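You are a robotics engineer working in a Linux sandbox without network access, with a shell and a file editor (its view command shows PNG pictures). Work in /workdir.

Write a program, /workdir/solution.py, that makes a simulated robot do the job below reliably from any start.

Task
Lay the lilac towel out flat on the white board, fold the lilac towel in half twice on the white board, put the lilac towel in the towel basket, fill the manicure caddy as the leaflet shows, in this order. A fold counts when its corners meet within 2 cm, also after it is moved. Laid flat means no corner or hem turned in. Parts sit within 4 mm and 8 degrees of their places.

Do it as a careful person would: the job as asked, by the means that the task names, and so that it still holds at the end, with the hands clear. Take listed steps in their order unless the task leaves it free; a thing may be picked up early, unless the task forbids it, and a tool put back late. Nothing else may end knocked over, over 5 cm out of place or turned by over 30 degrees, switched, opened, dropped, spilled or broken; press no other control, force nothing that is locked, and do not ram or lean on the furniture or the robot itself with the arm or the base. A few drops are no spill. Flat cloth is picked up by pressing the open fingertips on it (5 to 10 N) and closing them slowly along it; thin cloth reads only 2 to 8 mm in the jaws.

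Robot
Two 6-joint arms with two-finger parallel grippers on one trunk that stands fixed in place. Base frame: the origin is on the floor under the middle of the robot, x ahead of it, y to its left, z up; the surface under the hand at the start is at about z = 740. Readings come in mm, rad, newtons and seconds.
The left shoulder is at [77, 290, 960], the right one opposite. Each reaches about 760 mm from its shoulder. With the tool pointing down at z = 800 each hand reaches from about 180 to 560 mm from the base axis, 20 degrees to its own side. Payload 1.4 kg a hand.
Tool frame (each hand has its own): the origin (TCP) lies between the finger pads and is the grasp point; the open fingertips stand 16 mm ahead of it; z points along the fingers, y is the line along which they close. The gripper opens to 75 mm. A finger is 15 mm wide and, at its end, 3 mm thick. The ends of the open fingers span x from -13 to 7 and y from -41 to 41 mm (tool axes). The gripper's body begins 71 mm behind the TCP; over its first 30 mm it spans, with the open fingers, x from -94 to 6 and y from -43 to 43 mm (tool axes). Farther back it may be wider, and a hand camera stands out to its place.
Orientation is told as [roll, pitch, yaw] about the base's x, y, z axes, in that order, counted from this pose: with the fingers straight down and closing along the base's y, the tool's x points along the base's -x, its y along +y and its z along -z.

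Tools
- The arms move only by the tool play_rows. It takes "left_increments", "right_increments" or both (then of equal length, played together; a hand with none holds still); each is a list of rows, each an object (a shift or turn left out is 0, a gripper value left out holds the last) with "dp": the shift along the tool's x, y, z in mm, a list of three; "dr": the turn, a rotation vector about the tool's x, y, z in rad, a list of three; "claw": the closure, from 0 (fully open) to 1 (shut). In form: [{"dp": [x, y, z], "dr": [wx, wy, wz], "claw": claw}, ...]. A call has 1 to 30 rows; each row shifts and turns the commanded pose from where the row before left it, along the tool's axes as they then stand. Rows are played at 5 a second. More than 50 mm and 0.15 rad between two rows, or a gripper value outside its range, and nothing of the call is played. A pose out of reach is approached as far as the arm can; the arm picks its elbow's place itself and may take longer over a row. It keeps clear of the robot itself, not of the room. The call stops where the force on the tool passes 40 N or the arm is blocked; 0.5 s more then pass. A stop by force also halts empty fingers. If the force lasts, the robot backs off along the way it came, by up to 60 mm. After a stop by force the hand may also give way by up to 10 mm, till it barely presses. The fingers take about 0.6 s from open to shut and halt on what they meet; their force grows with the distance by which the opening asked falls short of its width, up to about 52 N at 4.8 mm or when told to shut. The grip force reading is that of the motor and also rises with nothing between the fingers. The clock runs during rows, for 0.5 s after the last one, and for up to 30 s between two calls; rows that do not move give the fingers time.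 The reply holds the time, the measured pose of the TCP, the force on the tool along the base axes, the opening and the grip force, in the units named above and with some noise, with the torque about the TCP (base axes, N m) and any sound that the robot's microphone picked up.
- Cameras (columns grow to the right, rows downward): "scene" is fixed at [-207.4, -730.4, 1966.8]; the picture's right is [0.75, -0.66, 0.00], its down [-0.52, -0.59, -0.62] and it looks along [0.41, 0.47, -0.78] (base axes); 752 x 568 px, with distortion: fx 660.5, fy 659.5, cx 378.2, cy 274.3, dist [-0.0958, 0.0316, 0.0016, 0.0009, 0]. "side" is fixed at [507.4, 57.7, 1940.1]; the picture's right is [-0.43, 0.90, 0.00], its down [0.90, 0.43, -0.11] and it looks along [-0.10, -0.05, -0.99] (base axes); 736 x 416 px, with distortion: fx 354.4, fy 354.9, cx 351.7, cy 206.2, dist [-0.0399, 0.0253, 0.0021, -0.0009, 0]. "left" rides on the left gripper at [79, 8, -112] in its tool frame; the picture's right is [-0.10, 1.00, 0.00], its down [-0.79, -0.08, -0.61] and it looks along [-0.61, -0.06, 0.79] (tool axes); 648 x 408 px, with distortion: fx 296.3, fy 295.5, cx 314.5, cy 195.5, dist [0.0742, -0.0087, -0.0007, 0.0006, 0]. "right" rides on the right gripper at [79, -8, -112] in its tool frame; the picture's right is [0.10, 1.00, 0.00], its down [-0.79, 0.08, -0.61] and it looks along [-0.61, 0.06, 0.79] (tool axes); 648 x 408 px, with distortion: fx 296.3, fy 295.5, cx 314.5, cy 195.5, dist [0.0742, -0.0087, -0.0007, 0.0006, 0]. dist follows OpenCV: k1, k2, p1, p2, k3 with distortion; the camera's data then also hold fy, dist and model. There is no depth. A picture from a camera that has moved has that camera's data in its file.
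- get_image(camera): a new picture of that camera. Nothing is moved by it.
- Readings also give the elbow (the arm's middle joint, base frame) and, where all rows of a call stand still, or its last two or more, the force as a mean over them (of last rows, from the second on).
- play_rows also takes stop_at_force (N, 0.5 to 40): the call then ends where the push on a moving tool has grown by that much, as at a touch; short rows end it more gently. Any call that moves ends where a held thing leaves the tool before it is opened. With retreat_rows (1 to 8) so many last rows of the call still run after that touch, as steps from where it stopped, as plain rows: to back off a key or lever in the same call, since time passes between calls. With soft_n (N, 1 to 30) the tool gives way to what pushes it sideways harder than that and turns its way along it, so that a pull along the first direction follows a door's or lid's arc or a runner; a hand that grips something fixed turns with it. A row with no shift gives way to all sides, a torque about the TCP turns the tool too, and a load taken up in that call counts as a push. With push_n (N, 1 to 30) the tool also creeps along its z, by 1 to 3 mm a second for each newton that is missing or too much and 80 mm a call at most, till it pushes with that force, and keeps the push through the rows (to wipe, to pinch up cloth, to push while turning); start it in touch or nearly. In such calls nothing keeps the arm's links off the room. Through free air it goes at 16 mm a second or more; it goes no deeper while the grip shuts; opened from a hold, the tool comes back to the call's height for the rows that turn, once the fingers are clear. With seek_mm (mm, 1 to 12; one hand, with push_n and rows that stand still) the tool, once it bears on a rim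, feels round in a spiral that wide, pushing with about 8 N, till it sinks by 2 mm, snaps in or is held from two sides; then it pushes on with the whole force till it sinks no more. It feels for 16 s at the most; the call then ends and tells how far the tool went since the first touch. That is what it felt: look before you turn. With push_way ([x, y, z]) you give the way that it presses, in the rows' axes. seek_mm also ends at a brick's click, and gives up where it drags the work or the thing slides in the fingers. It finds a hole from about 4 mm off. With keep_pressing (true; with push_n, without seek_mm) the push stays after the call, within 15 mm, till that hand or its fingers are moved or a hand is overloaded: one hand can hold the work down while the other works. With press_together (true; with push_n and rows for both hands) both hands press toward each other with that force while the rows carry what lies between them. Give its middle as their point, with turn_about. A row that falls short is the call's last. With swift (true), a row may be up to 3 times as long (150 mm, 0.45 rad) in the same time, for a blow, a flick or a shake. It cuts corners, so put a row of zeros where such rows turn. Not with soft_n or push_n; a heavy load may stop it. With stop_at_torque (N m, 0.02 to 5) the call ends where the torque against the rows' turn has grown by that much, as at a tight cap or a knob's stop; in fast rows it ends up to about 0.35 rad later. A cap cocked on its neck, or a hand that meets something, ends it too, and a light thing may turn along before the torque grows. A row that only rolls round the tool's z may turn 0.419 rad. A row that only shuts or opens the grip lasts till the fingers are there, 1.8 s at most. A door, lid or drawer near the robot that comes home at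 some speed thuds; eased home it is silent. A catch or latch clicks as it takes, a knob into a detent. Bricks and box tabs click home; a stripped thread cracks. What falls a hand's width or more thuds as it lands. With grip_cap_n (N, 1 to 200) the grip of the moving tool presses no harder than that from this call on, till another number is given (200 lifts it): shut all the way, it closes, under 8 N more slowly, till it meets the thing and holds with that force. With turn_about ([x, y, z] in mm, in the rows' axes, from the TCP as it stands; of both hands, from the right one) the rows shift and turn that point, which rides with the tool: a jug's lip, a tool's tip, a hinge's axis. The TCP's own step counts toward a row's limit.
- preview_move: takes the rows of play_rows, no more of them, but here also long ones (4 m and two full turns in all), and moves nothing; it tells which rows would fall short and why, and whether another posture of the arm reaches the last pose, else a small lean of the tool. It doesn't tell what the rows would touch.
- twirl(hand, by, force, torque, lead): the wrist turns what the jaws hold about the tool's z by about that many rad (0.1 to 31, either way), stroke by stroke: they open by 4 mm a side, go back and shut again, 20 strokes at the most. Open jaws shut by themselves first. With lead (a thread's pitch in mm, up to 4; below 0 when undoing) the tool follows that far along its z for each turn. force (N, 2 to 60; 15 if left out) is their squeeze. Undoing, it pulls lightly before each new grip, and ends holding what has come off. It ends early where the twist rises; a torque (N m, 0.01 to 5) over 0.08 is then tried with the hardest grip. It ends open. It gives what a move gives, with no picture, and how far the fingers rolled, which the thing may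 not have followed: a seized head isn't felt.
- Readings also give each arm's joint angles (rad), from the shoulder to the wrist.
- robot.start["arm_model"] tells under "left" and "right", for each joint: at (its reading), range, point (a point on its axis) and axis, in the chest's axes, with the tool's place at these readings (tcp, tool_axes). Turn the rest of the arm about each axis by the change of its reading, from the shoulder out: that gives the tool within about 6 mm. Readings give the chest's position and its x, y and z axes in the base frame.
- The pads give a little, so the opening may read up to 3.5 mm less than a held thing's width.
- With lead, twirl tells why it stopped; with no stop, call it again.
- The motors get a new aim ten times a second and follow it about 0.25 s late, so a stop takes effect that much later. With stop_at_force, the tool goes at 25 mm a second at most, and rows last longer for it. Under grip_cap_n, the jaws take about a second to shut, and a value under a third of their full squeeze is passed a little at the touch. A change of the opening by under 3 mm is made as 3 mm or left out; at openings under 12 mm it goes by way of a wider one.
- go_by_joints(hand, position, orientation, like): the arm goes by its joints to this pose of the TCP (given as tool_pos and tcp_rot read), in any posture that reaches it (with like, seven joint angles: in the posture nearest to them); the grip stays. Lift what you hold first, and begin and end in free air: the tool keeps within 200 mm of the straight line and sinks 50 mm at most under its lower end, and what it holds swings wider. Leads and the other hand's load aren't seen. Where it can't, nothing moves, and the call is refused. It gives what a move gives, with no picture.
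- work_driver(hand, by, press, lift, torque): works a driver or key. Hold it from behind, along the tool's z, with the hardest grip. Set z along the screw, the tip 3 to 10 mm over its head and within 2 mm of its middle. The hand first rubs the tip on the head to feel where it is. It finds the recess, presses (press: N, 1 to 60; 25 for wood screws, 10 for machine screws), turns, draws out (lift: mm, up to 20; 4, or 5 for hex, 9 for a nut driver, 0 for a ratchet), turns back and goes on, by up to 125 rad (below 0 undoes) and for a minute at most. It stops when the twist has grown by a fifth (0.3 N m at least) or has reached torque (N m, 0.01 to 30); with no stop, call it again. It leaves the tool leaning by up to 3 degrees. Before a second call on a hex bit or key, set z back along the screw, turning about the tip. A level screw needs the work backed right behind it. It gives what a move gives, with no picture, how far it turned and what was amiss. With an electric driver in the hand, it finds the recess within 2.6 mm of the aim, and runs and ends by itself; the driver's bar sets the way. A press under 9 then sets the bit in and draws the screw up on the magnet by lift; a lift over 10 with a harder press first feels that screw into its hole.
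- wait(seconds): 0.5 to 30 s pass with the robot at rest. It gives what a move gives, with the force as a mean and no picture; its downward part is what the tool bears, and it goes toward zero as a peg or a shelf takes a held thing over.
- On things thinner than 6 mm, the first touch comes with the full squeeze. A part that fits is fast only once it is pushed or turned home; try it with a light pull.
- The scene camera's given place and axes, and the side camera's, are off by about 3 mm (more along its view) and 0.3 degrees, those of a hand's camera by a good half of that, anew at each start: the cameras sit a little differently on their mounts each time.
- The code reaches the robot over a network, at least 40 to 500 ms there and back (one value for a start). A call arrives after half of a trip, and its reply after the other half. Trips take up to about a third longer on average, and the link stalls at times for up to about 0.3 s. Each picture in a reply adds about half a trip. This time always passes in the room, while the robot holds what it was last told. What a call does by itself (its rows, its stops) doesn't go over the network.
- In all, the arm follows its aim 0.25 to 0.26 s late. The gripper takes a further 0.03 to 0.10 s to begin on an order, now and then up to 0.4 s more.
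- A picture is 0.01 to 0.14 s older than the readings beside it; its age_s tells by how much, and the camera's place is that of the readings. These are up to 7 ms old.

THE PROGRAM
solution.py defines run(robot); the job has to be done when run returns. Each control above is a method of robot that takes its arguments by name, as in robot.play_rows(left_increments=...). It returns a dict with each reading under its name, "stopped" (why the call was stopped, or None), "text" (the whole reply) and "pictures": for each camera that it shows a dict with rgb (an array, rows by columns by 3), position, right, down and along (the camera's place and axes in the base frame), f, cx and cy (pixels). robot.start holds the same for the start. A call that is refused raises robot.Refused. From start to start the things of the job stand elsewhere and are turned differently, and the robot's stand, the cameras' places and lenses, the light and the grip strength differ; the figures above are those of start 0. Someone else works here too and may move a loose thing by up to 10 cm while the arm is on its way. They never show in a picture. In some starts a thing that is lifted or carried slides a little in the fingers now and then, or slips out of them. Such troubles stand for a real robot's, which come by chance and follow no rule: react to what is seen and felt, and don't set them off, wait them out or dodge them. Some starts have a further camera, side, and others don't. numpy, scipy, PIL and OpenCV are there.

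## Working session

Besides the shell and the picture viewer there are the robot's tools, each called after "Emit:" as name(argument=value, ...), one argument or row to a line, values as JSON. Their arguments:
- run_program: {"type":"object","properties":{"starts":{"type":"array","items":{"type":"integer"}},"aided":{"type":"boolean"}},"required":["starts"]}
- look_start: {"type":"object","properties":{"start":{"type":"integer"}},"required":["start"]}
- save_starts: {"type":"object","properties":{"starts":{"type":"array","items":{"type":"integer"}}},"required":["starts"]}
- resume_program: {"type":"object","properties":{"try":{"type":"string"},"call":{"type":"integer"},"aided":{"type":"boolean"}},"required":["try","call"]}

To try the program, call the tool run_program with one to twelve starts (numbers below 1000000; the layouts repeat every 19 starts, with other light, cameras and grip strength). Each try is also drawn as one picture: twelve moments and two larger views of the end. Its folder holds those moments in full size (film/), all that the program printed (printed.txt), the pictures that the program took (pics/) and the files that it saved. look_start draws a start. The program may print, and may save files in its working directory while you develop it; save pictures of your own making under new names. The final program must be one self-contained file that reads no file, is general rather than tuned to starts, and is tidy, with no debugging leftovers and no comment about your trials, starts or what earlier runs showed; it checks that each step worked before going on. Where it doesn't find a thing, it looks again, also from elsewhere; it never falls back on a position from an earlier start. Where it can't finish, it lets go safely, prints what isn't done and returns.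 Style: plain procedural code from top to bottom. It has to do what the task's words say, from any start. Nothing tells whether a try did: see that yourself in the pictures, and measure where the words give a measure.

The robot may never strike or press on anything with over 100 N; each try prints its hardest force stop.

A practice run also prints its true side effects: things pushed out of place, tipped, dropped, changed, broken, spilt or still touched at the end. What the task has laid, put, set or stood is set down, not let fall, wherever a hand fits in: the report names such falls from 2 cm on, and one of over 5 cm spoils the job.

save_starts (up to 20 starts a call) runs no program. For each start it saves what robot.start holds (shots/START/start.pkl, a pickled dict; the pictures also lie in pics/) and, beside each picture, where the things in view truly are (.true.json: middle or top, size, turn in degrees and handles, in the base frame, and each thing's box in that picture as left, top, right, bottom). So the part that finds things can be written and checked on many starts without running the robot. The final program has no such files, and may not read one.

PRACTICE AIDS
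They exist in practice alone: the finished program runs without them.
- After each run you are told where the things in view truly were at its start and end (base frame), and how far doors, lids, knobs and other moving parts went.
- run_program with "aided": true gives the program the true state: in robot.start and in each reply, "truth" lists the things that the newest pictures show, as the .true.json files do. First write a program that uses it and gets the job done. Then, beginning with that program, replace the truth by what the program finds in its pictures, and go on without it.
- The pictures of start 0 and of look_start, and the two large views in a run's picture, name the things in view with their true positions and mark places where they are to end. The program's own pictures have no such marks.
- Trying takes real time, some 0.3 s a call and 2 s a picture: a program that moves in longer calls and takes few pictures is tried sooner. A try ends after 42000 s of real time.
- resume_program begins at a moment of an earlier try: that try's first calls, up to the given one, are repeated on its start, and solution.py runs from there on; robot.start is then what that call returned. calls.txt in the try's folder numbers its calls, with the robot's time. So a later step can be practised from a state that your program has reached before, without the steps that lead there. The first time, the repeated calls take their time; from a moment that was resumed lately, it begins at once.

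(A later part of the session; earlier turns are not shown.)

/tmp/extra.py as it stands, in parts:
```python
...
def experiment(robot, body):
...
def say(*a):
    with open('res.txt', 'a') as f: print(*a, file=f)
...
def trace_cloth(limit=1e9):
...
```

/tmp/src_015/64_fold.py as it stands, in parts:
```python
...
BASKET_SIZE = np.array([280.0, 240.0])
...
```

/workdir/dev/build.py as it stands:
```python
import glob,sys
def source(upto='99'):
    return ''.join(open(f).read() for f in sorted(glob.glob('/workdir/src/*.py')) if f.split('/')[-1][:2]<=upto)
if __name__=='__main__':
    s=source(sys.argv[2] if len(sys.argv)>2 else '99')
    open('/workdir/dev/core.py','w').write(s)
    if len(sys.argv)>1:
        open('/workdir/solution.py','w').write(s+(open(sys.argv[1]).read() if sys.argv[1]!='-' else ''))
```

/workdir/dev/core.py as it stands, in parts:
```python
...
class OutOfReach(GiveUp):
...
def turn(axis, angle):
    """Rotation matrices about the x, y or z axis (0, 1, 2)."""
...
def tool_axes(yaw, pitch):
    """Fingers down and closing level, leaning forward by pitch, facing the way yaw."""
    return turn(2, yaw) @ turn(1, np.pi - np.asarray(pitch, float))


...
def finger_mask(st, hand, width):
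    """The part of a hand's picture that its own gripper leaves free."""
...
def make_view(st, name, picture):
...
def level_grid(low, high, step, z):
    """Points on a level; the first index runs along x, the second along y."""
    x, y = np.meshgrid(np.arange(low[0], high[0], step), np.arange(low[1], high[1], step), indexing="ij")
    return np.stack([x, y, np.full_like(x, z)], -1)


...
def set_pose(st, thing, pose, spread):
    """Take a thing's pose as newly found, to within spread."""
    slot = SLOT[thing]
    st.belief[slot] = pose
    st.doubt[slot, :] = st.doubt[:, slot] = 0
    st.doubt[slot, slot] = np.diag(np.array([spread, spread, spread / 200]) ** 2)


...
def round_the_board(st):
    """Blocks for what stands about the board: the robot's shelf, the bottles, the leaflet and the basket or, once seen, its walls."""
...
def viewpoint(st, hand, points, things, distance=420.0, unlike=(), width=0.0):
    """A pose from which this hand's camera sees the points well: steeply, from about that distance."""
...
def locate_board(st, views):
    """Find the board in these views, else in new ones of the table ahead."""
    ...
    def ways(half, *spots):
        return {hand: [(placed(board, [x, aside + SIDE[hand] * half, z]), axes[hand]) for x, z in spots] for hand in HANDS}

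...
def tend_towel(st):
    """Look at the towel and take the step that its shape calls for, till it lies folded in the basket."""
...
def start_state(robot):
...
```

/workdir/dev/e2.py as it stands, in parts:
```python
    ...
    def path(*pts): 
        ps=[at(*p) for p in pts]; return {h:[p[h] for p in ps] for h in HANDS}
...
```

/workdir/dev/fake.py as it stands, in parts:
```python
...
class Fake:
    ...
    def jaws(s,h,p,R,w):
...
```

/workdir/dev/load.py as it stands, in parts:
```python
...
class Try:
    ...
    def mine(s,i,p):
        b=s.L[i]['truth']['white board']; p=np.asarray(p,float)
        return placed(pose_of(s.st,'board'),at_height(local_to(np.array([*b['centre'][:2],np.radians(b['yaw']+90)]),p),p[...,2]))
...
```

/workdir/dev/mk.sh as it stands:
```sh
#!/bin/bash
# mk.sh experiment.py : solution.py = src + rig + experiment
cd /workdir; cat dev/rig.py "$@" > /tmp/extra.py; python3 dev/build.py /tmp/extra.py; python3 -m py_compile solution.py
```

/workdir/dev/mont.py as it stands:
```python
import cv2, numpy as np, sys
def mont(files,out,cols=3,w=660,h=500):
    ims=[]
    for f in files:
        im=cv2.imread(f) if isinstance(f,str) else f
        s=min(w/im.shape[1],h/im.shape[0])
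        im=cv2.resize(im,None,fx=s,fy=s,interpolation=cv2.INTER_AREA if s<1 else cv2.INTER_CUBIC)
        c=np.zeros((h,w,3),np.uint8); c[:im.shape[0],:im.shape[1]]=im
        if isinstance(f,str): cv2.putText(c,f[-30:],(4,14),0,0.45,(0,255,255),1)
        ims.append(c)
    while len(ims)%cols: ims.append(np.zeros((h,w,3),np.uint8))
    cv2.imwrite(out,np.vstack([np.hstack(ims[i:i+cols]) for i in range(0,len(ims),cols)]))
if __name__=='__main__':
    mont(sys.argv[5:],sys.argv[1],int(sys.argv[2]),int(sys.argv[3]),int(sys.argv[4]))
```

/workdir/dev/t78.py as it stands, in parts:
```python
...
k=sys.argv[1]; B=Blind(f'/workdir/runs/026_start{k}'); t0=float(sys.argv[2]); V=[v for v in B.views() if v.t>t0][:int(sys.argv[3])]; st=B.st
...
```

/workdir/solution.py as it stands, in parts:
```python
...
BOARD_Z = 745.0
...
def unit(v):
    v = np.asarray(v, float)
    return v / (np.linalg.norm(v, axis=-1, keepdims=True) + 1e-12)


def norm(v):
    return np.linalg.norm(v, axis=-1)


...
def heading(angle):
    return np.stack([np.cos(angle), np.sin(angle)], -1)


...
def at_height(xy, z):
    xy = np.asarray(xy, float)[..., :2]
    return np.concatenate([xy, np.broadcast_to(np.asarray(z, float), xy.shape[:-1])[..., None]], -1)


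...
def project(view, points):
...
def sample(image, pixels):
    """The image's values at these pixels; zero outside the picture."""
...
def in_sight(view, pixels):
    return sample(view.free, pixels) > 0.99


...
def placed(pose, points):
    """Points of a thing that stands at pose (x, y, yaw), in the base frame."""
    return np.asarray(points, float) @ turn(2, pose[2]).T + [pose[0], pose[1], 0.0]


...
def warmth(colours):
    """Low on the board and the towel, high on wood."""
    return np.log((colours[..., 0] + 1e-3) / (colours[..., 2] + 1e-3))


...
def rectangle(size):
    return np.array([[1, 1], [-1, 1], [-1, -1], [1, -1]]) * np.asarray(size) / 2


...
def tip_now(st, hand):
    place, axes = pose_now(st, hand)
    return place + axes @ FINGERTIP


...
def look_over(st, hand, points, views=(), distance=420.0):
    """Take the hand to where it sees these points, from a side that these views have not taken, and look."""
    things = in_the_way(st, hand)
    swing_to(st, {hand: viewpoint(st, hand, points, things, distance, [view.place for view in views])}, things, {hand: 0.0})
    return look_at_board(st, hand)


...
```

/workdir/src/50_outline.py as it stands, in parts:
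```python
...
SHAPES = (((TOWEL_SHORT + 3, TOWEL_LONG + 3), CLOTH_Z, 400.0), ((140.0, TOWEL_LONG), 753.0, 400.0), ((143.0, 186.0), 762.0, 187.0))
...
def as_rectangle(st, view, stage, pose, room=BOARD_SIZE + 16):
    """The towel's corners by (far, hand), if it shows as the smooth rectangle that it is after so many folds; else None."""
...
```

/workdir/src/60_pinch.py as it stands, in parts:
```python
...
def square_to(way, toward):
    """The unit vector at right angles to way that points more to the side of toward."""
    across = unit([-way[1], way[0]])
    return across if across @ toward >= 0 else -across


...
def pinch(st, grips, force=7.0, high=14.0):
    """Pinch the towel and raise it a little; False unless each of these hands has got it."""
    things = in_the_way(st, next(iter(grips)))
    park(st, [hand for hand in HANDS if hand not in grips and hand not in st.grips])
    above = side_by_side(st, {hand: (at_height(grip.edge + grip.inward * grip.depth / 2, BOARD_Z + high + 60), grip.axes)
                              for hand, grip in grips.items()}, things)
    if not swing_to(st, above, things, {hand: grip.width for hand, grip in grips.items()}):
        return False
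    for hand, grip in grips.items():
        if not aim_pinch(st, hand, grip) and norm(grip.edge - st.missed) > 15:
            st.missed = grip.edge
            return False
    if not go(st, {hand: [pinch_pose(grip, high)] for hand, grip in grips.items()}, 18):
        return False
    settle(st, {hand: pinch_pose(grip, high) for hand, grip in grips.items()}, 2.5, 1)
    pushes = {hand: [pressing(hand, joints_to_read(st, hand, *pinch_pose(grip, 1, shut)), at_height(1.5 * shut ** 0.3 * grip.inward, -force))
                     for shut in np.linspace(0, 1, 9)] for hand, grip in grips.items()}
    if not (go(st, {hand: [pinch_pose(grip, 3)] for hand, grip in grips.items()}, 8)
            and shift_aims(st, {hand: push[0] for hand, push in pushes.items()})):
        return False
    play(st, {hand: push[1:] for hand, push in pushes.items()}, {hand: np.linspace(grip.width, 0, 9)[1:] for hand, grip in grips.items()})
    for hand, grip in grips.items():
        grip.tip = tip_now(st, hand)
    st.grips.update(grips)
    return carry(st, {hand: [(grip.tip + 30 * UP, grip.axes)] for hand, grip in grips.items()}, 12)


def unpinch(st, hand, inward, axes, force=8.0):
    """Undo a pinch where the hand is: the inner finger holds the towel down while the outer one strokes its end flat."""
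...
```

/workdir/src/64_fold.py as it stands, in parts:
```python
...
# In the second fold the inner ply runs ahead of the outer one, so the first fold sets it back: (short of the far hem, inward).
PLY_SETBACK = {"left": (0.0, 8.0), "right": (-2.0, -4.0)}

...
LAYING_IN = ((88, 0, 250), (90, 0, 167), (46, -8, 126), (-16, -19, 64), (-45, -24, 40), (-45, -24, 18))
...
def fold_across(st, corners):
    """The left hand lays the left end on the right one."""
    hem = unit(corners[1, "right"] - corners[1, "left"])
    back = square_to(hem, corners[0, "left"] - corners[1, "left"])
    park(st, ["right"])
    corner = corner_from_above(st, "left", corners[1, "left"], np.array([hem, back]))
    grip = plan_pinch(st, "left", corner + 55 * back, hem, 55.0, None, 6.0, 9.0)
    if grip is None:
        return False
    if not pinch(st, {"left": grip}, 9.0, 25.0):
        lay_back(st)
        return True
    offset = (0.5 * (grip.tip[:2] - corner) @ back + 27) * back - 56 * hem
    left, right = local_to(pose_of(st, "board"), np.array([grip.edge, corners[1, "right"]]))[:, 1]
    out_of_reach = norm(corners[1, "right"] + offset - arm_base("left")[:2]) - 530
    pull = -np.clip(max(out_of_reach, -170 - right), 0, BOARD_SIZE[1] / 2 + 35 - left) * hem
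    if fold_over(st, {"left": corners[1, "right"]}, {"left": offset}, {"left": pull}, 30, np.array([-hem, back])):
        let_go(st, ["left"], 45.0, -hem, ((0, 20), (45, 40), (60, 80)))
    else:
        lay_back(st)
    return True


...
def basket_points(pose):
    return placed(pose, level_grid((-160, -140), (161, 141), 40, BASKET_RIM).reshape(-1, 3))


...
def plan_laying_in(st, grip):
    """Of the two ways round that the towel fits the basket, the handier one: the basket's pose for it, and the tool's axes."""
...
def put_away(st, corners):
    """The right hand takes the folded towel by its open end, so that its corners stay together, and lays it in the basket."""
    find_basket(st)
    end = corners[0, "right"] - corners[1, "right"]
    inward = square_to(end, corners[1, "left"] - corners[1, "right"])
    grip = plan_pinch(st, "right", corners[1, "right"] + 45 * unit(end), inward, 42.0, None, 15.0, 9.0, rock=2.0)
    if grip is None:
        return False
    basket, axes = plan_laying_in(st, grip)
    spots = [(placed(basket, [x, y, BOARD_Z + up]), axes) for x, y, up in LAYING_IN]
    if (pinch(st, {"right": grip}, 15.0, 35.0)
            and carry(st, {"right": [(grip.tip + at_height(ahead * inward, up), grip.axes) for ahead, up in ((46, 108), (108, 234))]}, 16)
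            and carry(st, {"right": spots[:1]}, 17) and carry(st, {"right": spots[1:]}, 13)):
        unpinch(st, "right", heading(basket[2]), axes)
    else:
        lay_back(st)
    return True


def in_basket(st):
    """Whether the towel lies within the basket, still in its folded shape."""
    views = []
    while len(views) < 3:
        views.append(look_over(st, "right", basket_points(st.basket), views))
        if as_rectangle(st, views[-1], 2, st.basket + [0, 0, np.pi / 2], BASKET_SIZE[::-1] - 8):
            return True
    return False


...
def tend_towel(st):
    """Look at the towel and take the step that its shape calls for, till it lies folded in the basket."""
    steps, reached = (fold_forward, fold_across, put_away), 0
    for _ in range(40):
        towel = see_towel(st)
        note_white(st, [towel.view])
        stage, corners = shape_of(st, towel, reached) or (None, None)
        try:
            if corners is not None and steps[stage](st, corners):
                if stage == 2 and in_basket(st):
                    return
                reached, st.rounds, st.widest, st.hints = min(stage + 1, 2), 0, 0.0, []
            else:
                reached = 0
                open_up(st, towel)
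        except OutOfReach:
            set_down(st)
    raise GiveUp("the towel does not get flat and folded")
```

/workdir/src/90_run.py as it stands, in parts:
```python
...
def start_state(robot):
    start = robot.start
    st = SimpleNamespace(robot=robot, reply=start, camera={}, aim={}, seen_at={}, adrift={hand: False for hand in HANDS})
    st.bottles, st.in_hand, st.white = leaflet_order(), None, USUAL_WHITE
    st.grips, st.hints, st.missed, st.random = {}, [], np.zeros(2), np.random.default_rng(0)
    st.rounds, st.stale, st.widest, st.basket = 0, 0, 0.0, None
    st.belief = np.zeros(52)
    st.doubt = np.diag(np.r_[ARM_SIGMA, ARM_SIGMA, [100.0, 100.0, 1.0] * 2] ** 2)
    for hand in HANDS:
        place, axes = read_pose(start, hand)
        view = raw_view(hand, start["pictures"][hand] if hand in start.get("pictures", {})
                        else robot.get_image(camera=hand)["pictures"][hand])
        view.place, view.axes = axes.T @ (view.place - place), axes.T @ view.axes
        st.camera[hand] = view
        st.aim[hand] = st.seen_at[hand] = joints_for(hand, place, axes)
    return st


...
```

```bash
cd /workdir; python3 - <<'EOF'
import re
def sub(f, a, b):
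    s = open(f).read(); assert s.count(a) == 1, (f, a, s.count(a)); open(f, 'w').write(s.replace(a, b))
F = 'src/64_fold.py'
sub(F, 'PLY_SETBACK = {"left": (0.0, 8.0), "right": (-2.0, -4.0)}', 'PLY_SETBACK = {"left": (-3.0, 8.0), "right": (1.0, -4.0)}')
sub(F, '@ back + 27) * back', '@ back + 29) * back')
sub(F, '''    basket, axes = plan_laying_in(st, grip)
    spots = [(placed(basket, [x, y, BOARD_Z + up]), axes) for x, y, up in LAYING_IN]
''', '''    st.basket, axes = plan_laying_in(st, grip)
    spots = [(placed(st.basket, [x, y, BOARD_Z + up]), axes) for x, y, up in LAYING_IN]
''')
sub(F, '''        unpinch(st, "right", heading(basket[2]), axes)
''', '''        st.thinned = grip.gathered - st.reply["right_grip_width"]
        unpinch(st, "right", heading(st.basket[2]), axes)
''')
sub(F, '''def in_basket(st):
    """Whether the towel lies within the basket, still in its folded shape."""
    views = []
    while len(views) < 3:
        views.append(look_over(st, "right", basket_points(st.basket), views))
        if as_rectangle(st, views[-1], 2, st.basket + [0, 0, np.pi / 2], BASKET_SIZE[::-1] - 8):
            return True
    return False
''', '''def corners_meet(st, corners):
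    """Whether the towel's corners lie together in the basket: as a close look shows them, and no ply has slid out of the jaws.

    The limits begin on the safe side and widen with each new folding.
    """
    place = corners[0, "left"]
    along = unit(corners[0, "right"] + corners[1, "right"] - corners[1, "left"] - place)
    sides = np.array([along, square_to(along, corners[1, "left"] - place)])
    view = look_over(st, "right", at_height(place + (rectangle((90, 90)) + 20) @ sides, BOARD_Z + 10), distance=230.0)
    spread = corner_spread(view, place, sides)
    print(f"The towel's corners show {spread:.1f} mm apart; its hold thinned by {st.thinned:.1f} mm on the way.")
    good = spread < 18 + st.refolds ** 2 / 2 and st.thinned < 1.15 + 0.2 * st.refolds
    st.refolds += not good
    return good


def in_basket(st):
    """Whether the towel lies within the basket, still well folded."""
    views = []
    while len(views) < 3:
        views.append(look_over(st, "right", basket_points(st.basket), views))
        corners = as_rectangle(st, views[-1], 2, st.basket + [0, 0, np.pi / 2], BASKET_SIZE[::-1] - 8)
        if corners is not None:
            return corners_meet(st, corners)
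    return False
''')
sub(F, 'for _ in range(40):', 'for _ in range(50):')
sub('src/60_pinch.py', '''        grip.tip = tip_now(st, hand)
''', '''        grip.tip, grip.gathered = tip_now(st, hand), st.reply[hand + "_grip_width"]
''')
sub('src/90_run.py', 'st.rounds, st.stale, st.widest, st.basket = 0, 0, 0.0, None', 'st.rounds, st.stale, st.widest, st.basket, st.thinned, st.refolds = 0, 0, 0.0, None, 0.0, 0')
s = open('src/50_outline.py').read()
s = s.rstrip('\n') + '''


def corner_spread(view, place, sides):
    """How far apart the plies' corners show in a close view of the folded towel, whose two sides run from this place.

    Each hem shows as a step from shade to light; a corner is where one hem ends at another.
    """
    steps = np.arange(-26, 54, 0.5)
    pixels = project(view, at_height(place + steps[:, None, None] * sides[0] + steps[:, None] * sides[1], SHAPES[2][1]))
    colours = sample(view.soft, pixels)
    level = np.log(colours @ [0.2, 0.8, 1.0] + 1)
    cloth = ndimage.binary_dilation(warmth(colours) < 0.45, iterations=2) & ndimage.binary_erosion(in_sight(view, pixels), iterations=4)
    slopes = [2 * ndimage.gaussian_filter(level, np.roll((1.8, 2.6), axis), np.roll((1, 0), axis)) for axis in (0, 1)]
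    hems = []
    for axis, (slope, other) in enumerate((slopes, slopes[::-1])):
        ridges = (slope == ndimage.maximum_filter1d(slope, 5, axis)) & (slope > np.maximum(0.006, 0.8 * np.abs(other))) & cloth
        labels, count = ndimage.label(ridges, np.ones((3, 3)))
        plain = ndimage.sum(slope - 0.006, labels, np.arange(1, count + 1)) > 0.35
        hems.append([steps[np.argwhere(labels == label)] for label in 1 + np.flatnonzero(plain)])
    ends = [(hem[hem[:, 1 - axis].argmin()], hems[1 - axis]) for axis in (0, 1) for hem in hems[axis]]
    corners = np.reshape([end for end, others in ends if any(norm(other - end).min() < 3.5 for other in others)], (-1, 2))
    return norm(corners[:, None] - corners).max(initial=0.0)


'''
open('src/50_outline.py', 'w').write(s)
EOF
python3 dev/build.py -; python3 -m py_compile solution.py; tail -c 300 /tmp/src_029/50_outline.py | cat -A | tail -4; cat dev/fake.py; cat dev/blind.py; cat dev/judge.py; cat /tmp/j29.py | head -20
```

```text
        return None$
    return dict(zip(((1, "left"), (0, "left"), (0, "right"), (1, "right")), found[0]))$
$
$
# kinematic stand-in robot to catch coding errors: python3 dev/fake.py START
import sys,pickle,os,json,importlib.util,numpy as np
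sys.path.insert(0,'/workdir/dev')
k=int(sys.argv[1]); os.makedirs(f'/tmp/fake_start{k}',exist_ok=True); os.chdir(f'/tmp/fake_start{k}')
spec=importlib.util.spec_from_file_location('sol','/workdir/solution.py'); S=importlib.util.module_from_spec(spec); spec.loader.exec_module(S)
class Fake:
    class Refused(Exception): pass
    def __init__(s):
        s.start=pickle.load(open(f'/workdir/shots/{k}/start.pkl','rb')); T={}
        for c in ('side','scene','left','right'):
            for t in json.load(open(f'/workdir/shots/{k}/pics/000_{c}.true.json'))['things']:
                if 'centre' in t: T[t['name']]=t
        if os.environ.get('FLAT'):
            b=T['white board']['centre']; T['lilac towel'].update(lies_open=1.0,centre=[b[0],b[1],748],own_corners=[[b[0]+x,b[1]+y,748] for x,y in ((-140,180),(-140,-180),(140,-180),(140,180))])
        s.T=T; s.held=None; s.B=S.leaflet_order(); s.start['truth']=list(T.values()); s.r={a:b for a,b in s.start.items() if a!='pictures'}; s.r['stopped']=None; s.r['text']=''
        s.start['pictures']={n:dict(p) for n,p in s.start['pictures'].items()}
        s.pose={h:S.read_pose(s.start,h) for h in S.HANDS}; s.seat={}
        for h in S.HANDS:
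            v=S.raw_view(h,s.start['pictures'][h]); p,R=s.pose[h]; s.seat[h]=(R.T@(v.place-p),R.T@v.axes)
        for n,p in s.start['pictures'].items(): p['rgb']=s.render(S.raw_view(n,p))
    def play_rows(s,left_increments=None,right_increments=None,**kw):
        s.r=dict(s.r)
        for h,rows in (('left',left_increments),('right',right_increments)):
            if not rows: continue
            assert len(rows)<=30
            p,R=s.pose[h]
            for row in rows:
                assert S.norm(row.get('dp',[0,0,0]))<=50 and S.norm(row.get('dr',[0,0,0]))<=0.15,row
                p=p+R@row.get('dp',[0,0,0]); R=R@S.rot_of(row.get('dr',[0,0,0]))
                if 'claw' in row: s.r[h+'_grip_width']=s.jaws(h,p,R,75*(1-row['claw']))
                if s.held and h=='left':
                    b,off,w=s.held; f=p+R@off; s.T[S.NAMES[b.name]]['centre']=(np.r_[f[:2],max(f[2],743)]+[0,0,b.height/2]).tolist(); s.axis=R@s.ax
            s.pose[h]=(p,R); s.r[h+'_tool_pos']=p.tolist(); s.r[h+'_tcp_rot']=S.Rotation.from_matrix(R@S.tool_axes(0,0).T).as_euler('xyz').tolist(); n=len(rows)
        s.r['t']+=n*0.2+0.7; s.r['truth']=list(s.T.values())
        return s.r
    def foot(s,b): t=s.T[S.NAMES[b.name]]; return np.array(t['centre'])-[0,0,b.height/2]
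    def jaws(s,h,p,R,w):
        if h!='left': return max(2,w)
        if s.held:
            if w<=s.held[2]: return s.held[2]
            t=s.T[S.NAMES[s.held[0].name]]; t['centre'][2]=(748 if t['centre'][1]>s.T['white board']['centre'][1]+230 else 745)+s.held[0].height/2; s.held=None
        for b in s.B:
            f=s.foot(b); th=2*(b.cap if p[2]-f[2]>b.neck else b.radius)
            if S.norm((p-f)[:2])<8 and p[2]-f[2]<b.height and w<th: s.held=(b,(f-p)@R,th); s.ax=S.UP@R; return th
        return max(2,w)
    def render(s,v):
        W=np.array([220.,205,185]); col=lambda n: tuple(map(float,W*np.exp(S.TINTS[n][2]-(S.TINTS[n][0]+S.TINTS[n][1])/3+np.array([S.TINTS[n][0],0,S.TINTS[n][1]]))))
        im=np.zeros(v.rgb.shape,np.uint8); im[:]=(190,140,85)
        def poly(P,c,dense=True):
            P=np.asarray(P,float)
            if dense: P=np.concatenate([np.linspace(a,b,40) for a,b in zip(P,np.roll(P,-1,0))])
            L=(P-v.place)@v.axes; P=P[(L[:,2]>15)&(S.norm(L[:,:2])<1.48*L[:,2])]
            if len(P)>2: q=np.int32(S.project(v,P)*16); S.cv2.fillPoly(im,[q if dense else S.cv2.convexHull(q)],c,S.cv2.LINE_8,4)
        pose=lambda t,d=0: [*t['centre'][:2],np.radians(t['yaw']+d)]
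        poly(S.placed(pose(s.T['white board'],90),S.at_height(S.rectangle(S.BOARD_SIZE),745)),tuple(W))
        k=s.T['towel basket']; kp=[*k['centre'][:2],np.radians((k['yaw']+45)%90-45)]
        poly(S.placed(kp,S.at_height(S.rectangle((280,240)),784)),(70,45,30)); poly(S.placed(kp,S.at_height(S.rectangle((248,208)),745)),(170,135,90))
        im=np.where((im==(70,45,30)).all(-1,keepdims=True),im*np.random.default_rng(0).uniform(0.2,1.8,im.shape[:2]+(1,)),im).astype(np.uint8)
        poly(s.T['lilac towel'].get('shape',s.T['lilac towel']['own_corners']),(170,125,175))
        c=pose(s.T['manicure caddy']); poly(S.placed(c,S.at_height(S.rectangle(S.CADDY_SIZE),766)),col('wood'))
        for b in s.B: poly(S.placed(c,S.at_height(b.socket,766)+S.ring(32)*(b.radius+1.2)),col(b.tint),False)
        for b in sorted(s.B,key=lambda b:-S.norm((s.foot(b)-v.place)[:2])):
            f=s.foot(b); ax=s.axis if s.held and s.held[0] is b else S.UP
            for (r,lo,hi),t in zip(b.tiers,(b.tint,b.cap_tint)):
                if f[2]>746 and not s.held or (s.held and s.held[0] is not b and f[2]>746): lo=max(lo,18)
                poly(np.concatenate([f+S.ring(32)*r+z*ax for z in (lo,hi)]),tuple(0.85*x for x in col(t)) if lo<30 else col(t),False)
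        return im
    def preview_move(s,**k): return dict(text='')
    def go_by_joints(s,**k): return s.r
    def wait(s,seconds): return s.r
    def get_image(s,camera):
        P=dict(s.start['pictures'][camera])
        if camera in S.HANDS:
            p,R=s.pose[camera]; A=R@s.seat[camera][1]; P.update(position=p+R@s.seat[camera][0],right=A[:,0],down=A[:,1],along=A[:,2],rgb=P['rgb'])
        P['rgb']=s.render(S.raw_view(camera,P))
        return dict(pictures={camera:P},stopped=None,text='',truth=list(s.T.values()))
_lg=S.let_go; STAGE=[0]
_up=S.unpinch
def lg(st,*a,**k):
    (_up if isinstance(a[0],str) else _lg)(st,*a,**k)
    if os.environ.get('FLAT'):
        F=st.robot.robot; t=F.T['lilac towel']; STAGE[0]+=1; b=F.T['white board']['centre']; x1=b[0]+max(500-b[0],-24)
        if STAGE[0]==1: t['own_corners']=[[x1-x,b[1]+y,753] for x,y in ((140,183),(140,-183),(0,-183),(0,183))]
        if STAGE[0]==2: t['own_corners']=[[x1-x,b[1]+y,762] for x,y in ((143,3),(143,-183),(0,-183),(0,3))]
        if STAGE[0]==3: k=F.T['towel basket']['centre']; t['own_corners']=[[k[0]+x,k[1]+y,762] for x,y in S.rectangle((186,143))]
S.let_go=S.unpinch=lg
_ss=S.start_state
def ss(r):
    st=_ss(r)
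    if os.environ.get('NOBOARD') and hasattr(r,'known'):
        b=r.known['white board']; S.set_pose(st,'board',[*b['centre'][:2],np.radians(b['yaw']+90)],10)
    return st
S.start_state=ss
if os.path.exists('res.txt'): os.remove('res.txt')
S.run(Fake())
# views of an unlogged try, rebuilt from its pictures
from load import *
class Blind:
    def __init__(s,d):
        s.d=d; s.k=k=int(d.split('_start')[-1]); s.start=pickle.load(open(f'/workdir/shots/{k}/start.pkl','rb')); s.st=st=start_state(SimpleNamespace(start=s.start))
        files=sorted(glob.glob(d+'/pics/*.png'),key=lambda f:int(os.path.basename(f).split('_')[0])); s.files=[f for f in files if not os.path.basename(f).startswith('000')]
        s.times=[float(l.split()[1]) for l in open(d+'/calls.txt') if 'get_image' in l]
        b=[t for c in ('scene','left','right') for t in json.load(open(f'/workdir/shots/{k}/pics/000_{c}.true.json'))['things'] if t['name']=='white board' and 'centre' in t][0]
        set_pose(st,'board',[*b['centre'][:2],np.radians(b['yaw']+90)],5.0)
        st.reply=dict(s.start)
        for h in HANDS:
            st.reply[h+'_tool_pos']=[290,330*SIDE[h],990]; st.reply[h+'_tcp_rot']=[0,-0.25,0]; st.reply[h+'_grip_width']=0.0
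    def views(s):
        st=s.st
        for f,t in zip(s.files,s.times):
            c=f[:-4].split('_')[-1]
            if c not in HANDS: continue
            p=json.load(open(f[:-4]+'.json')); p['rgb']=cv2.imread(f)[:,:,::-1].copy()
            v=make_view(st,c,p); loosen(st,'board',0.5); r=register(st,v,'board',board_edges,(28,12,5,3),40)
            v=r or v; v.t=t; v.file=f; v.ok=r is not None
            yield v
import numpy as np,sys
sys.path.insert(0,'/workdir/dev')
from core import leaflet_order
B={b.name:np.array(b.socket) for b in leaflet_order()}
names=['base coat','red lacquer','plum lacquer','top coat','remover','cuticle oil','hand cream']
def judge(k,corners,caddy,bottles):
    c=np.array(corners,float); o=np.argsort(c[:,2]); c=c[o]
    d=np.linalg.norm(c[:,None,:2]-c[None,:,:2],axis=-1)
    offs=[]
    for add in (0,90,180,270):
        a=np.radians(caddy[2]+add); R=np.array([[np.cos(a),-np.sin(a)],[np.sin(a),np.cos(a)]])
        offs.append([np.linalg.norm(np.array(p)-caddy[:2]-R@B[n]) for n,p in zip(names,bottles)])
    off=min(offs,key=sum)
    print(k,'spread %.1f'%d.max(),'pair',np.unravel_index(d.argmax(),d.shape)[0]+1,np.unravel_index(d.argmax(),d.shape)[1]+1,'from mid %.1f'%np.linalg.norm(c[:,:2]-c[:,:2].mean(0),axis=1).max(),'rel',(c[1:,:2]-c[0,:2]).astype(int).tolist(),'z',(c[:,2]-745).astype(int).tolist(),'bottles max %.1f'%max(off))
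import sys; sys.path.insert(0,'/workdir/dev')
from judge import *
judge(188,[[409,-222,766],[411,-226,748],[408,-222,753],[424,-228,768]],[486,518,77],[[496,445],[506,489],[516,534],[527,579],[447,464],[460,523],[475,581]])
judge(189,[[382,-422,766],[377,-409,748],[380,-415,752],[379,-411,762]],[573,396,-86],[[543,464],[546,418],[549,371],[552,325],[597,456],[600,398],[604,337]])
judge(190,[[383,-511,767],[380,-500,748],[377,-503,753],[366,-507,765]],[561,297,-85],[[528,364],[532,317],[537,272],[541,226],[582,359],[586,300],[593,239]])
judge(191,[[305,-453,769],[299,-445,748],[301,-451,753],[288,-440,768]],[524,379,-173],[[591,412],[544,407],[499,402],[453,397],[588,360],[527,352],[468,344]])
judge(192,[[333,-422,770],[328,-421,748],[325,-417,753],[321,-418,758]],[540,425,-99],[[526,498],[519,452],[510,406],[503,362],[577,480],[566,420],[557,361]])
judge(193,[[422,-503,775],[414,-495,748],[418,-502,753],[414,-491,755]],[616,319,-84],[[583,385],[588,340],[592,295],[597,249],[637,380],[643,321],[650,261]])
judge(194,[[397,-236,748],[395,-239,777],[397,-239,772],[396,-248,753]],[432,483,88],[[455,413],[456,459],[458,505],[460,551],[404,424],[406,485],[407,544]])
judge(195,[[372,-469,768],[374,-461,748],[372,-464,753],[364,-461,758]],[560,372,-77],[[518,434],[528,390],[539,345],[549,300],[573,436],[585,379],[599,321]])
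judge(196,[[407,-344,748],[396,-326,764],[412,-330,767],[402,-339,755]],[493,412,-89],[[465,480],[465,434],[468,390],[468,343],[519,473],[519,413],[519,353]])
judge(197,[[363,-413,768],[363,-413,748],[364,-417,753],[357,-408,761]],[558,473,-65],[[505,524],[525,483],[545,441],[564,400],[558,537],[582,485],[609,430]])
judge(198,[[388,-370,770],[385,-364,748],[382,-364,754],[378,-368,759]],[578,498,-105],[[572,572],[559,526],[546,482],[534,438],[620,550],[603,491],[588,432]])
judge(199,[[380,-280,768],[385,-282,748],[385,-278,753],[397,-280,765]],[480,442,-83],[[445,508],[452,461],[458,415],[463,369],[500,504],[505,447],[514,387]])
```

```bash
cd /workdir/dev; cat > t102.py <<'EOF'
from load import *
for d in sorted(glob.glob('/workdir/runs/02[5-9]_start*')+glob.glob('/workdir/runs/03[01]_start*')):
    if not os.path.exists(d+'/log.pkl'): continue
    T=Try(d); L=T.L; corners=None
    for j in T.shots:
        tag=L[j]['tag']
        if tag=='in_basket':
            v=T.view(j); st=T.st; k=L[j]['truth']['towel basket']; c=T.corners(j)
            mid=T.mine(j,k['centre'])[:2]; yaw=np.radians((k['yaw']+45)%90-45)
            box=T.mine(j,L[j]['truth']['lilac towel']['corners'])[:,:2]; ways=unit(box-np.roll(box,1,0)); a=ways[norm(box-np.roll(box,1,0)).argmax()]
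            yaw=min(yaw+np.arange(4)*np.pi/2,key=lambda y:-heading(y)@(a*np.sign(a@(mid-c[:,:2].mean(0)))))
            pose=np.r_[mid,yaw]; corners=as_rectangle(st,v,2,pose+[0,0,np.pi/2],BASKET_SIZE[::-1]-8)
        elif tag.startswith('snap basket') and corners is not None:
            v=T.view(j); c=T.corners(j)
            place=corners[0,'left']; along=unit(corners[0,'right']+corners[1,'right']-corners[1,'left']-place)
            sides=np.array([along,square_to(along,corners[1,'left']-place)])
            print(d[-12:],tag,'median rel',(np.median(c[:,:2],0)-place)@sides.T,'true %.1f seen %.1f'%(norm(c[:,None,:2]-c[None,:,:2]).max(),corner_spread(v,place,sides)), 'dist %.0f'%norm(v.place-c.mean(0)))
EOF
timeout 560 python3 t102.py
```

```text
025_start145 snap basket above median rel [10.   9.9] true 18.4 seen 9.4 dist 365
025_start145 snap basket outside median rel [10.   9.9] true 18.4 seen 12.4 dist 344
025_start147 snap basket above median rel [8.5 5. ] true 15.0 seen 16.2 dist 272
025_start147 snap basket outside median rel [8.5 5. ] true 15.0 seen 0.0 dist 281
025_start148 snap basket above median rel [17.7 10.7] true 19.2 seen 19.9 dist 373
025_start148 snap basket outside median rel [17.7 10.7] true 19.2 seen 22.4 dist 282
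025_start149 snap basket above median rel [8.9 4.4] true 15.6 seen 11.4 dist 333
025_start149 snap basket outside median rel [8.2 4.3] true 15.6 seen 0.0 dist 315
025_start150 snap basket above median rel [1.3 6.5] true 15.0 seen 6.7 dist 425
025_start150 snap basket outside median rel [1.3 6.3] true 15.0 seen 10.0 dist 295
025_start151 snap basket above median rel [6.7 7.1] true 13.0 seen 0.5 dist 362
025_start151 snap basket outside median rel [6.7 7.1] true 13.0 seen 6.6 dist 263
025_start151 snap basket above median rel [16.2  2.5] true 16.0 seen 19.4 dist 317
025_start151 snap basket outside median rel [16.2  2.5] true 16.0 seen 24.0 dist 272
025_start152 snap basket above median rel [6.8 7.7] true 17.0 seen 19.1 dist 366
025_start152 snap basket outside median rel [6.8 7.7] true 17.0 seen 18.8 dist 246
025_start153 snap basket above median rel [2.9 9.2] true 13.0 seen 0.7 dist 357
025_start153 snap basket outside median rel [2.9 9.2] true 13.0 seen 7.8 dist 393
025_start154 snap basket above median rel [ 6.5 10.6] true 14.9 seen 15.0 dist 343
025_start154 snap basket outside median rel [ 6.5 10.6] true 14.9 seen 18.9 dist 263
025_start154 snap basket above median rel [13.9  5.2] true 13.6 seen 0.7 dist 318
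025_start154 snap basket outside median rel [13.9  5.2] true 13.6 seen 15.2 dist 260
025_start155 snap basket above median rel [11.6  6.4] true 16.8 seen 17.9 dist 383
025_start155 snap basket outside median rel [11.6  6.4] true 16.8 seen 20.6 dist 243
028_start171 snap basket above median rel [15.1  1.6] true 18.0 seen 18.2 dist 350
028_start172 snap basket above median rel [9.1 7.5] true 18.4 seen 23.5 dist 303
028_start174 snap basket above median rel [ 1.9 12.5] true 13.3 seen 15.0 dist 359
028_start175 snap basket above median rel [0.5 0.9] true 26.9 seen 24.8 dist 302
028_start177 snap basket above median rel [ 8.9 13.6] true 23.8 seen 11.4 dist 361
028_start180 snap basket above median rel [ 7.6 20.8] true 28.6 seen 30.4 dist 285
028_start181 snap basket above median rel [2.5 3.8] true 21.5 seen 19.4 dist 333
028_start183 snap basket above median rel [13.3  5.9] true 17.0 seen 18.7 dist 356
028_start183 snap basket above median rel [4.6 8.4] true 31.1 seen 22.9 dist 350
028_start184 snap basket above median rel [8.5 9.7] true 14.2 seen 11.0 dist 316
028_start184 snap basket above median rel [8.4 4.4] true 15.2 seen 11.1 dist 353
028_start185 snap basket above median rel [-5.2  3.5] true 20.4 seen 34.7 dist 344
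028_start187 snap basket above median rel [-1.6 20.6] true 26.2 seen 0.7 dist 356
030_start175 snap basket end median rel [11.9  2.1] true 97.0 seen 18.4 dist 244
030_start180 snap basket end median rel [17.3 -3.7] true 86.6 seen 21.8 dist 253
030_start181 snap basket end median rel [7.5 8.1] true 23.0 seen 33.6 dist 221
030_start183 snap basket end median rel [4.9 8.7] true 17.0 seen 29.4 dist 203
030_start184 snap basket end median rel [19.3 -5.6] true 94.8 seen 20.8 dist 246
030_start185 snap basket end median rel [-4.6  4.9] true 12.8 seen 14.4 dist 220
030_start191 snap basket end median rel [5.3 8.7] true 11.4 seen 20.8 dist 216
030_start193 snap basket end median rel [5.7 5.2] true 17.0 seen 19.2 dist 215
030_start197 snap basket end median rel [8.2 1.9] true 46.6 seen 43.6 dist 211
```

```bash
cd /workdir; sed -i 's/^S.let_go=S.unpinch=lg/S.let_go=S.unpinch=lg/' dev/fake.py; ls shots | tr '\n' ' '; python3 dev/build.py -; sed -i 's/^    def foot(s,b): t=s.T\[S.NAMES/    def foot(s,b): t=s.T[S.NAMES/' dev/fake.py; cat > /tmp/e0.py <<'EOF'
def body(st):
    locate_board(st, [make_view(st, n, p) for n, p in st.robot.start['pictures'].items()])
    try: tend_towel(st); say('done')
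    except (Late, GiveUp) as e: say('cloth stopped', repr(e))
trace_cloth(600)
def run(robot): experiment(robot, body)
EOF
sh dev/mk.sh /tmp/e0.py; for k in 0 4; do RUN=32 FLAT=1 timeout 250 python3 dev/fake.py $k; tail -8 /tmp/fake_start$k/res.txt | cut -c1-200; done; python3 dev/build.py -
```

```text
0 1 10 11 12 13 14 15 157 158 159 16 160 161 162 163 164 165 166 167 168 17 18 2 3 4 5 6 7 8 9 The towel's corners show 0.7 mm apart; its hold thinned by 0.0 mm on the way.
  see_towel #51-54 t=96+6 ('open 1.0 area 0.27', ['1.00@1:10', '1.00@2:11', '1.00@3:13', '1.00@0:12'])
  shape_of #54-54 t=102+0 (2, {}, [[-123, 1, 17], [-120, -185, 17], [23, -183, 17], [20, 3, 17]])
    find_basket #54-56 t=102+2 [-0.6, 1.0]
    pinch #56-64 t=105+15 (True, ['r w2.0 c2[-71, -17, 7] 1.00 d42'])
  put_away #54-70 t=102+40 (True, 'pairs [143, 143, 143, 143] spread 234 (3d 234)', [[59, -307, 17], [-127, -310, 17], [-124, -453, 17], [62, -449, 17]])
  in_basket #70-74 t=142+6 (True, {}, 'pairs [143, 143, 143, 143] spread 234 (3d 234)', [762, 762, 762, 762])
tend_towel #0-74 t=0+148 TOWEL DONE
done
The towel's corners show 0.5 mm apart; its hold thinned by 0.0 mm on the way.
  see_towel #51-54 t=90+6 ('open 1.0 area 0.27', ['1.00@1:13', '1.00@2:14', '0.91@3:14', '0.96@0:15'])
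  shape_of #54-54 t=96+0 (2, {}, [[-30, 4, 17], [-33, -182, 17], [110, -185, 17], [113, 1, 17]])
    find_basket #54-56 t=96+2 [0.6, 1.1]
    pinch #56-64 t=98+15 (True, ['r w2.0 c1[54, 1, -19] 1.00 d42'])
  put_away #54-70 t=96+40 (True, 'pairs [143, 143, 143, 143] spread 234 (3d 234)', [[35, -314, 17], [-151, -311, 17], [-154, -454, 17], [32, -457, 17]])
  in_basket #70-74 t=136+6 (True, {}, 'pairs [143, 143, 143, 143] spread 234 (3d 234)', [762, 762, 762, 762])
tend_towel #0-74 t=0+142 TOWEL DONE
done
```

```bash
cd /workdir/dev; python3 build.py; cat > t103.py <<'EOF'
from load import *
res={}
for k in range(19):
    start=pickle.load(open(f'/workdir/shots/{k}/start.pkl','rb')); st=start_state(SimpleNamespace(start=start)); T={}
    for c in ('side','scene','left','right'):
        f=f'/workdir/shots/{k}/pics/000_{c}.true.json'
        if os.path.exists(f):
            for t in json.load(open(f))['things']:
                if 'centre' in t: T[t['name']]=t
    b=T['white board']; set_pose(st,'board',[*b['centre'][:2],np.radians(b['yaw']+90)],5); kk=T['towel basket']
    st.basket=np.array([*kk['centre'][:2],np.radians((kk['yaw']+45)%90-45)+np.pi*(k in (4,6,9,13,17))])
    st.reply=dict(start); things=round_the_board(st)
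    p,R=viewpoint(st,'right',basket_points(st.basket),things)
    st.reply['right_tool_pos']=p; st.reply['right_tcp_rot']=Rotation.from_matrix(R@tool_axes(0,0).T).as_euler('xyz')
    place=placed(st.basket,[-68,-69,0])[:2]; sides=turn(2,st.basket[2])[:2,:2].T; mid=at_height(place+7*sides.sum(0),758)
    out=[]
    for name,pts in (('a',rectangle((90,90))+20),('b',rectangle((50,50))+10),('c',np.r_[rectangle((60,60))+10,rectangle((8,8))+7]),('d',rectangle((20,20))+7)):
        p,R=viewpoint(st,'right',at_height(place+pts@sides,755),things,230.)
        own=st.camera['right']; cam=p+R@own.place; w=cam-mid
        grid=at_height(place+level_grid((-15,-15),(40,40),3,0).reshape(-1,3)[:,:2]@sides,760)
        px=project(own,(grid-p)@R); vis=(sample(finger_mask(st,'right',0),px)>0.99).mean()
        out.append('%s %4.1f deg d%3.0f vis %.2f px%s'%(name,np.degrees(np.arccos(unit(w)[2])),norm(w),vis,px.mean(0).astype(int)))
    print(k,place.astype(int),' | '.join(out))
EOF
timeout 560 python3 t103.py
```

```text
0 [ 368 -511] a 10.8 deg d221 vis 1.00 px[172 137] | b  2.4 deg d223 vis 1.00 px[287  70] | c  1.6 deg d225 vis 1.00 px[225 126] | d  1.2 deg d227 vis 0.94 px[336  46]
1 [ 300 -457] a  8.9 deg d226 vis 0.98 px[292 112] | b  4.8 deg d225 vis 1.00 px[306  66] | c  2.6 deg d226 vis 1.00 px[378  69] | d  1.6 deg d227 vis 1.00 px[329  84]
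2 [ 323 -426] a  6.9 deg d229 vis 1.00 px[177 135] | b  5.0 deg d224 vis 1.00 px[229  89] | c  1.9 deg d226 vis 1.00 px[156 108] | d  2.3 deg d227 vis 0.97 px[74 77]
3 [ 410 -509] a  8.3 deg d220 vis 1.00 px[159 140] | b  5.4 deg d225 vis 1.00 px[261  81] | c  1.1 deg d226 vis 1.00 px[205 112] | d  1.7 deg d226 vis 1.00 px[298  65]
4 [ 397 -231] a  5.4 deg d223 vis 1.00 px[273 102] | b  0.3 deg d227 vis 1.00 px[157  86] | c  1.1 deg d225 vis 1.00 px[134 101] | d  0.4 deg d227 vis 0.88 px[255  38]
5 [ 362 -471] a  9.0 deg d225 vis 1.00 px[209  93] | b  1.5 deg d224 vis 1.00 px[224  85] | c  1.1 deg d226 vis 1.00 px[185  92] | d  1.9 deg d228 vis 1.00 px[188 109]
6 [ 409 -327] a  6.0 deg d223 vis 1.00 px[423 142] | b  1.4 deg d225 vis 1.00 px[198 101] | c  1.1 deg d229 vis 1.00 px[248 107] | d  2.2 deg d227 vis 1.00 px[275  97]
7 [ 354 -413] a 10.2 deg d231 vis 0.95 px[323 118] | b  4.7 deg d225 vis 1.00 px[446 103] | c  3.2 deg d226 vis 1.00 px[348  71] | d  1.0 deg d227 vis 1.00 px[393  76]
8 [ 366 -368] a  4.0 deg d221 vis 1.00 px[183 128] | b  2.7 deg d225 vis 1.00 px[139  88] | c  0.8 deg d225 vis 1.00 px[267  86] | d  1.8 deg d227 vis 1.00 px[168  79]
9 [ 394 -273] a 11.4 deg d227 vis 1.00 px[150 115] | b  2.8 deg d225 vis 1.00 px[182  77] | c  0.2 deg d227 vis 1.00 px[220 109] | d  2.3 deg d227 vis 0.98 px[202  59]
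10 [ 282 -504] a  3.7 deg d221 vis 1.00 px[414 109] | b  4.5 deg d226 vis 1.00 px[168  74] | c  1.8 deg d225 vis 1.00 px[243  99] | d  2.7 deg d229 vis 1.00 px[168 119]
11 [ 363 -415] a  4.6 deg d219 vis 1.00 px[156 127] | b  0.8 deg d226 vis 1.00 px[317  75] | c  1.5 deg d225 vis 1.00 px[373  69] | d  2.1 deg d226 vis 1.00 px[427  67]
12 [ 371 -518] a  4.4 deg d220 vis 1.00 px[450 122] | b  4.4 deg d226 vis 1.00 px[188 154] | c  1.8 deg d226 vis 1.00 px[159 106] | d  2.2 deg d226 vis 1.00 px[246  90]
13 [ 392 -321] a  8.8 deg d223 vis 1.00 px[191 128] | b  3.7 deg d224 vis 1.00 px[224  72] | c  1.8 deg d227 vis 1.00 px[124 114] | d  1.2 deg d227 vis 1.00 px[258  65]
14 [ 382 -504] a  8.3 deg d220 vis 1.00 px[168 137] | b  4.8 deg d224 vis 1.00 px[279  65] | c  1.2 deg d226 vis 1.00 px[221  97] | d  1.2 deg d226 vis 1.00 px[374 117]
15 [ 432 -475] a  6.2 deg d221 vis 1.00 px[186 130] | b  1.7 deg d224 vis 1.00 px[401  71] | c  1.9 deg d227 vis 1.00 px[320  75] | d  1.3 deg d226 vis 0.88 px[313  37]
16 [ 411 -515] a  6.5 deg d222 vis 1.00 px[179 118] | b  3.0 deg d225 vis 1.00 px[277  83] | c  0.3 deg d226 vis 1.00 px[223 126] | d  2.2 deg d226 vis 1.00 px[405 146]
17 [ 414 -224] a 10.5 deg d220 vis 1.00 px[166 129] | b  2.5 deg d224 vis 1.00 px[200  81] | c  1.4 deg d224 vis 1.00 px[415  80] | d  2.0 deg d227 vis 1.00 px[357  63]
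18 [ 373 -422] a  6.3 deg d234 vis 1.00 px[417 123] | b  1.2 deg d224 vis 1.00 px[345  61] | c  1.5 deg d224 vis 1.00 px[345  79] | d  1.7 deg d227 vis 1.00 px[354  88]
```

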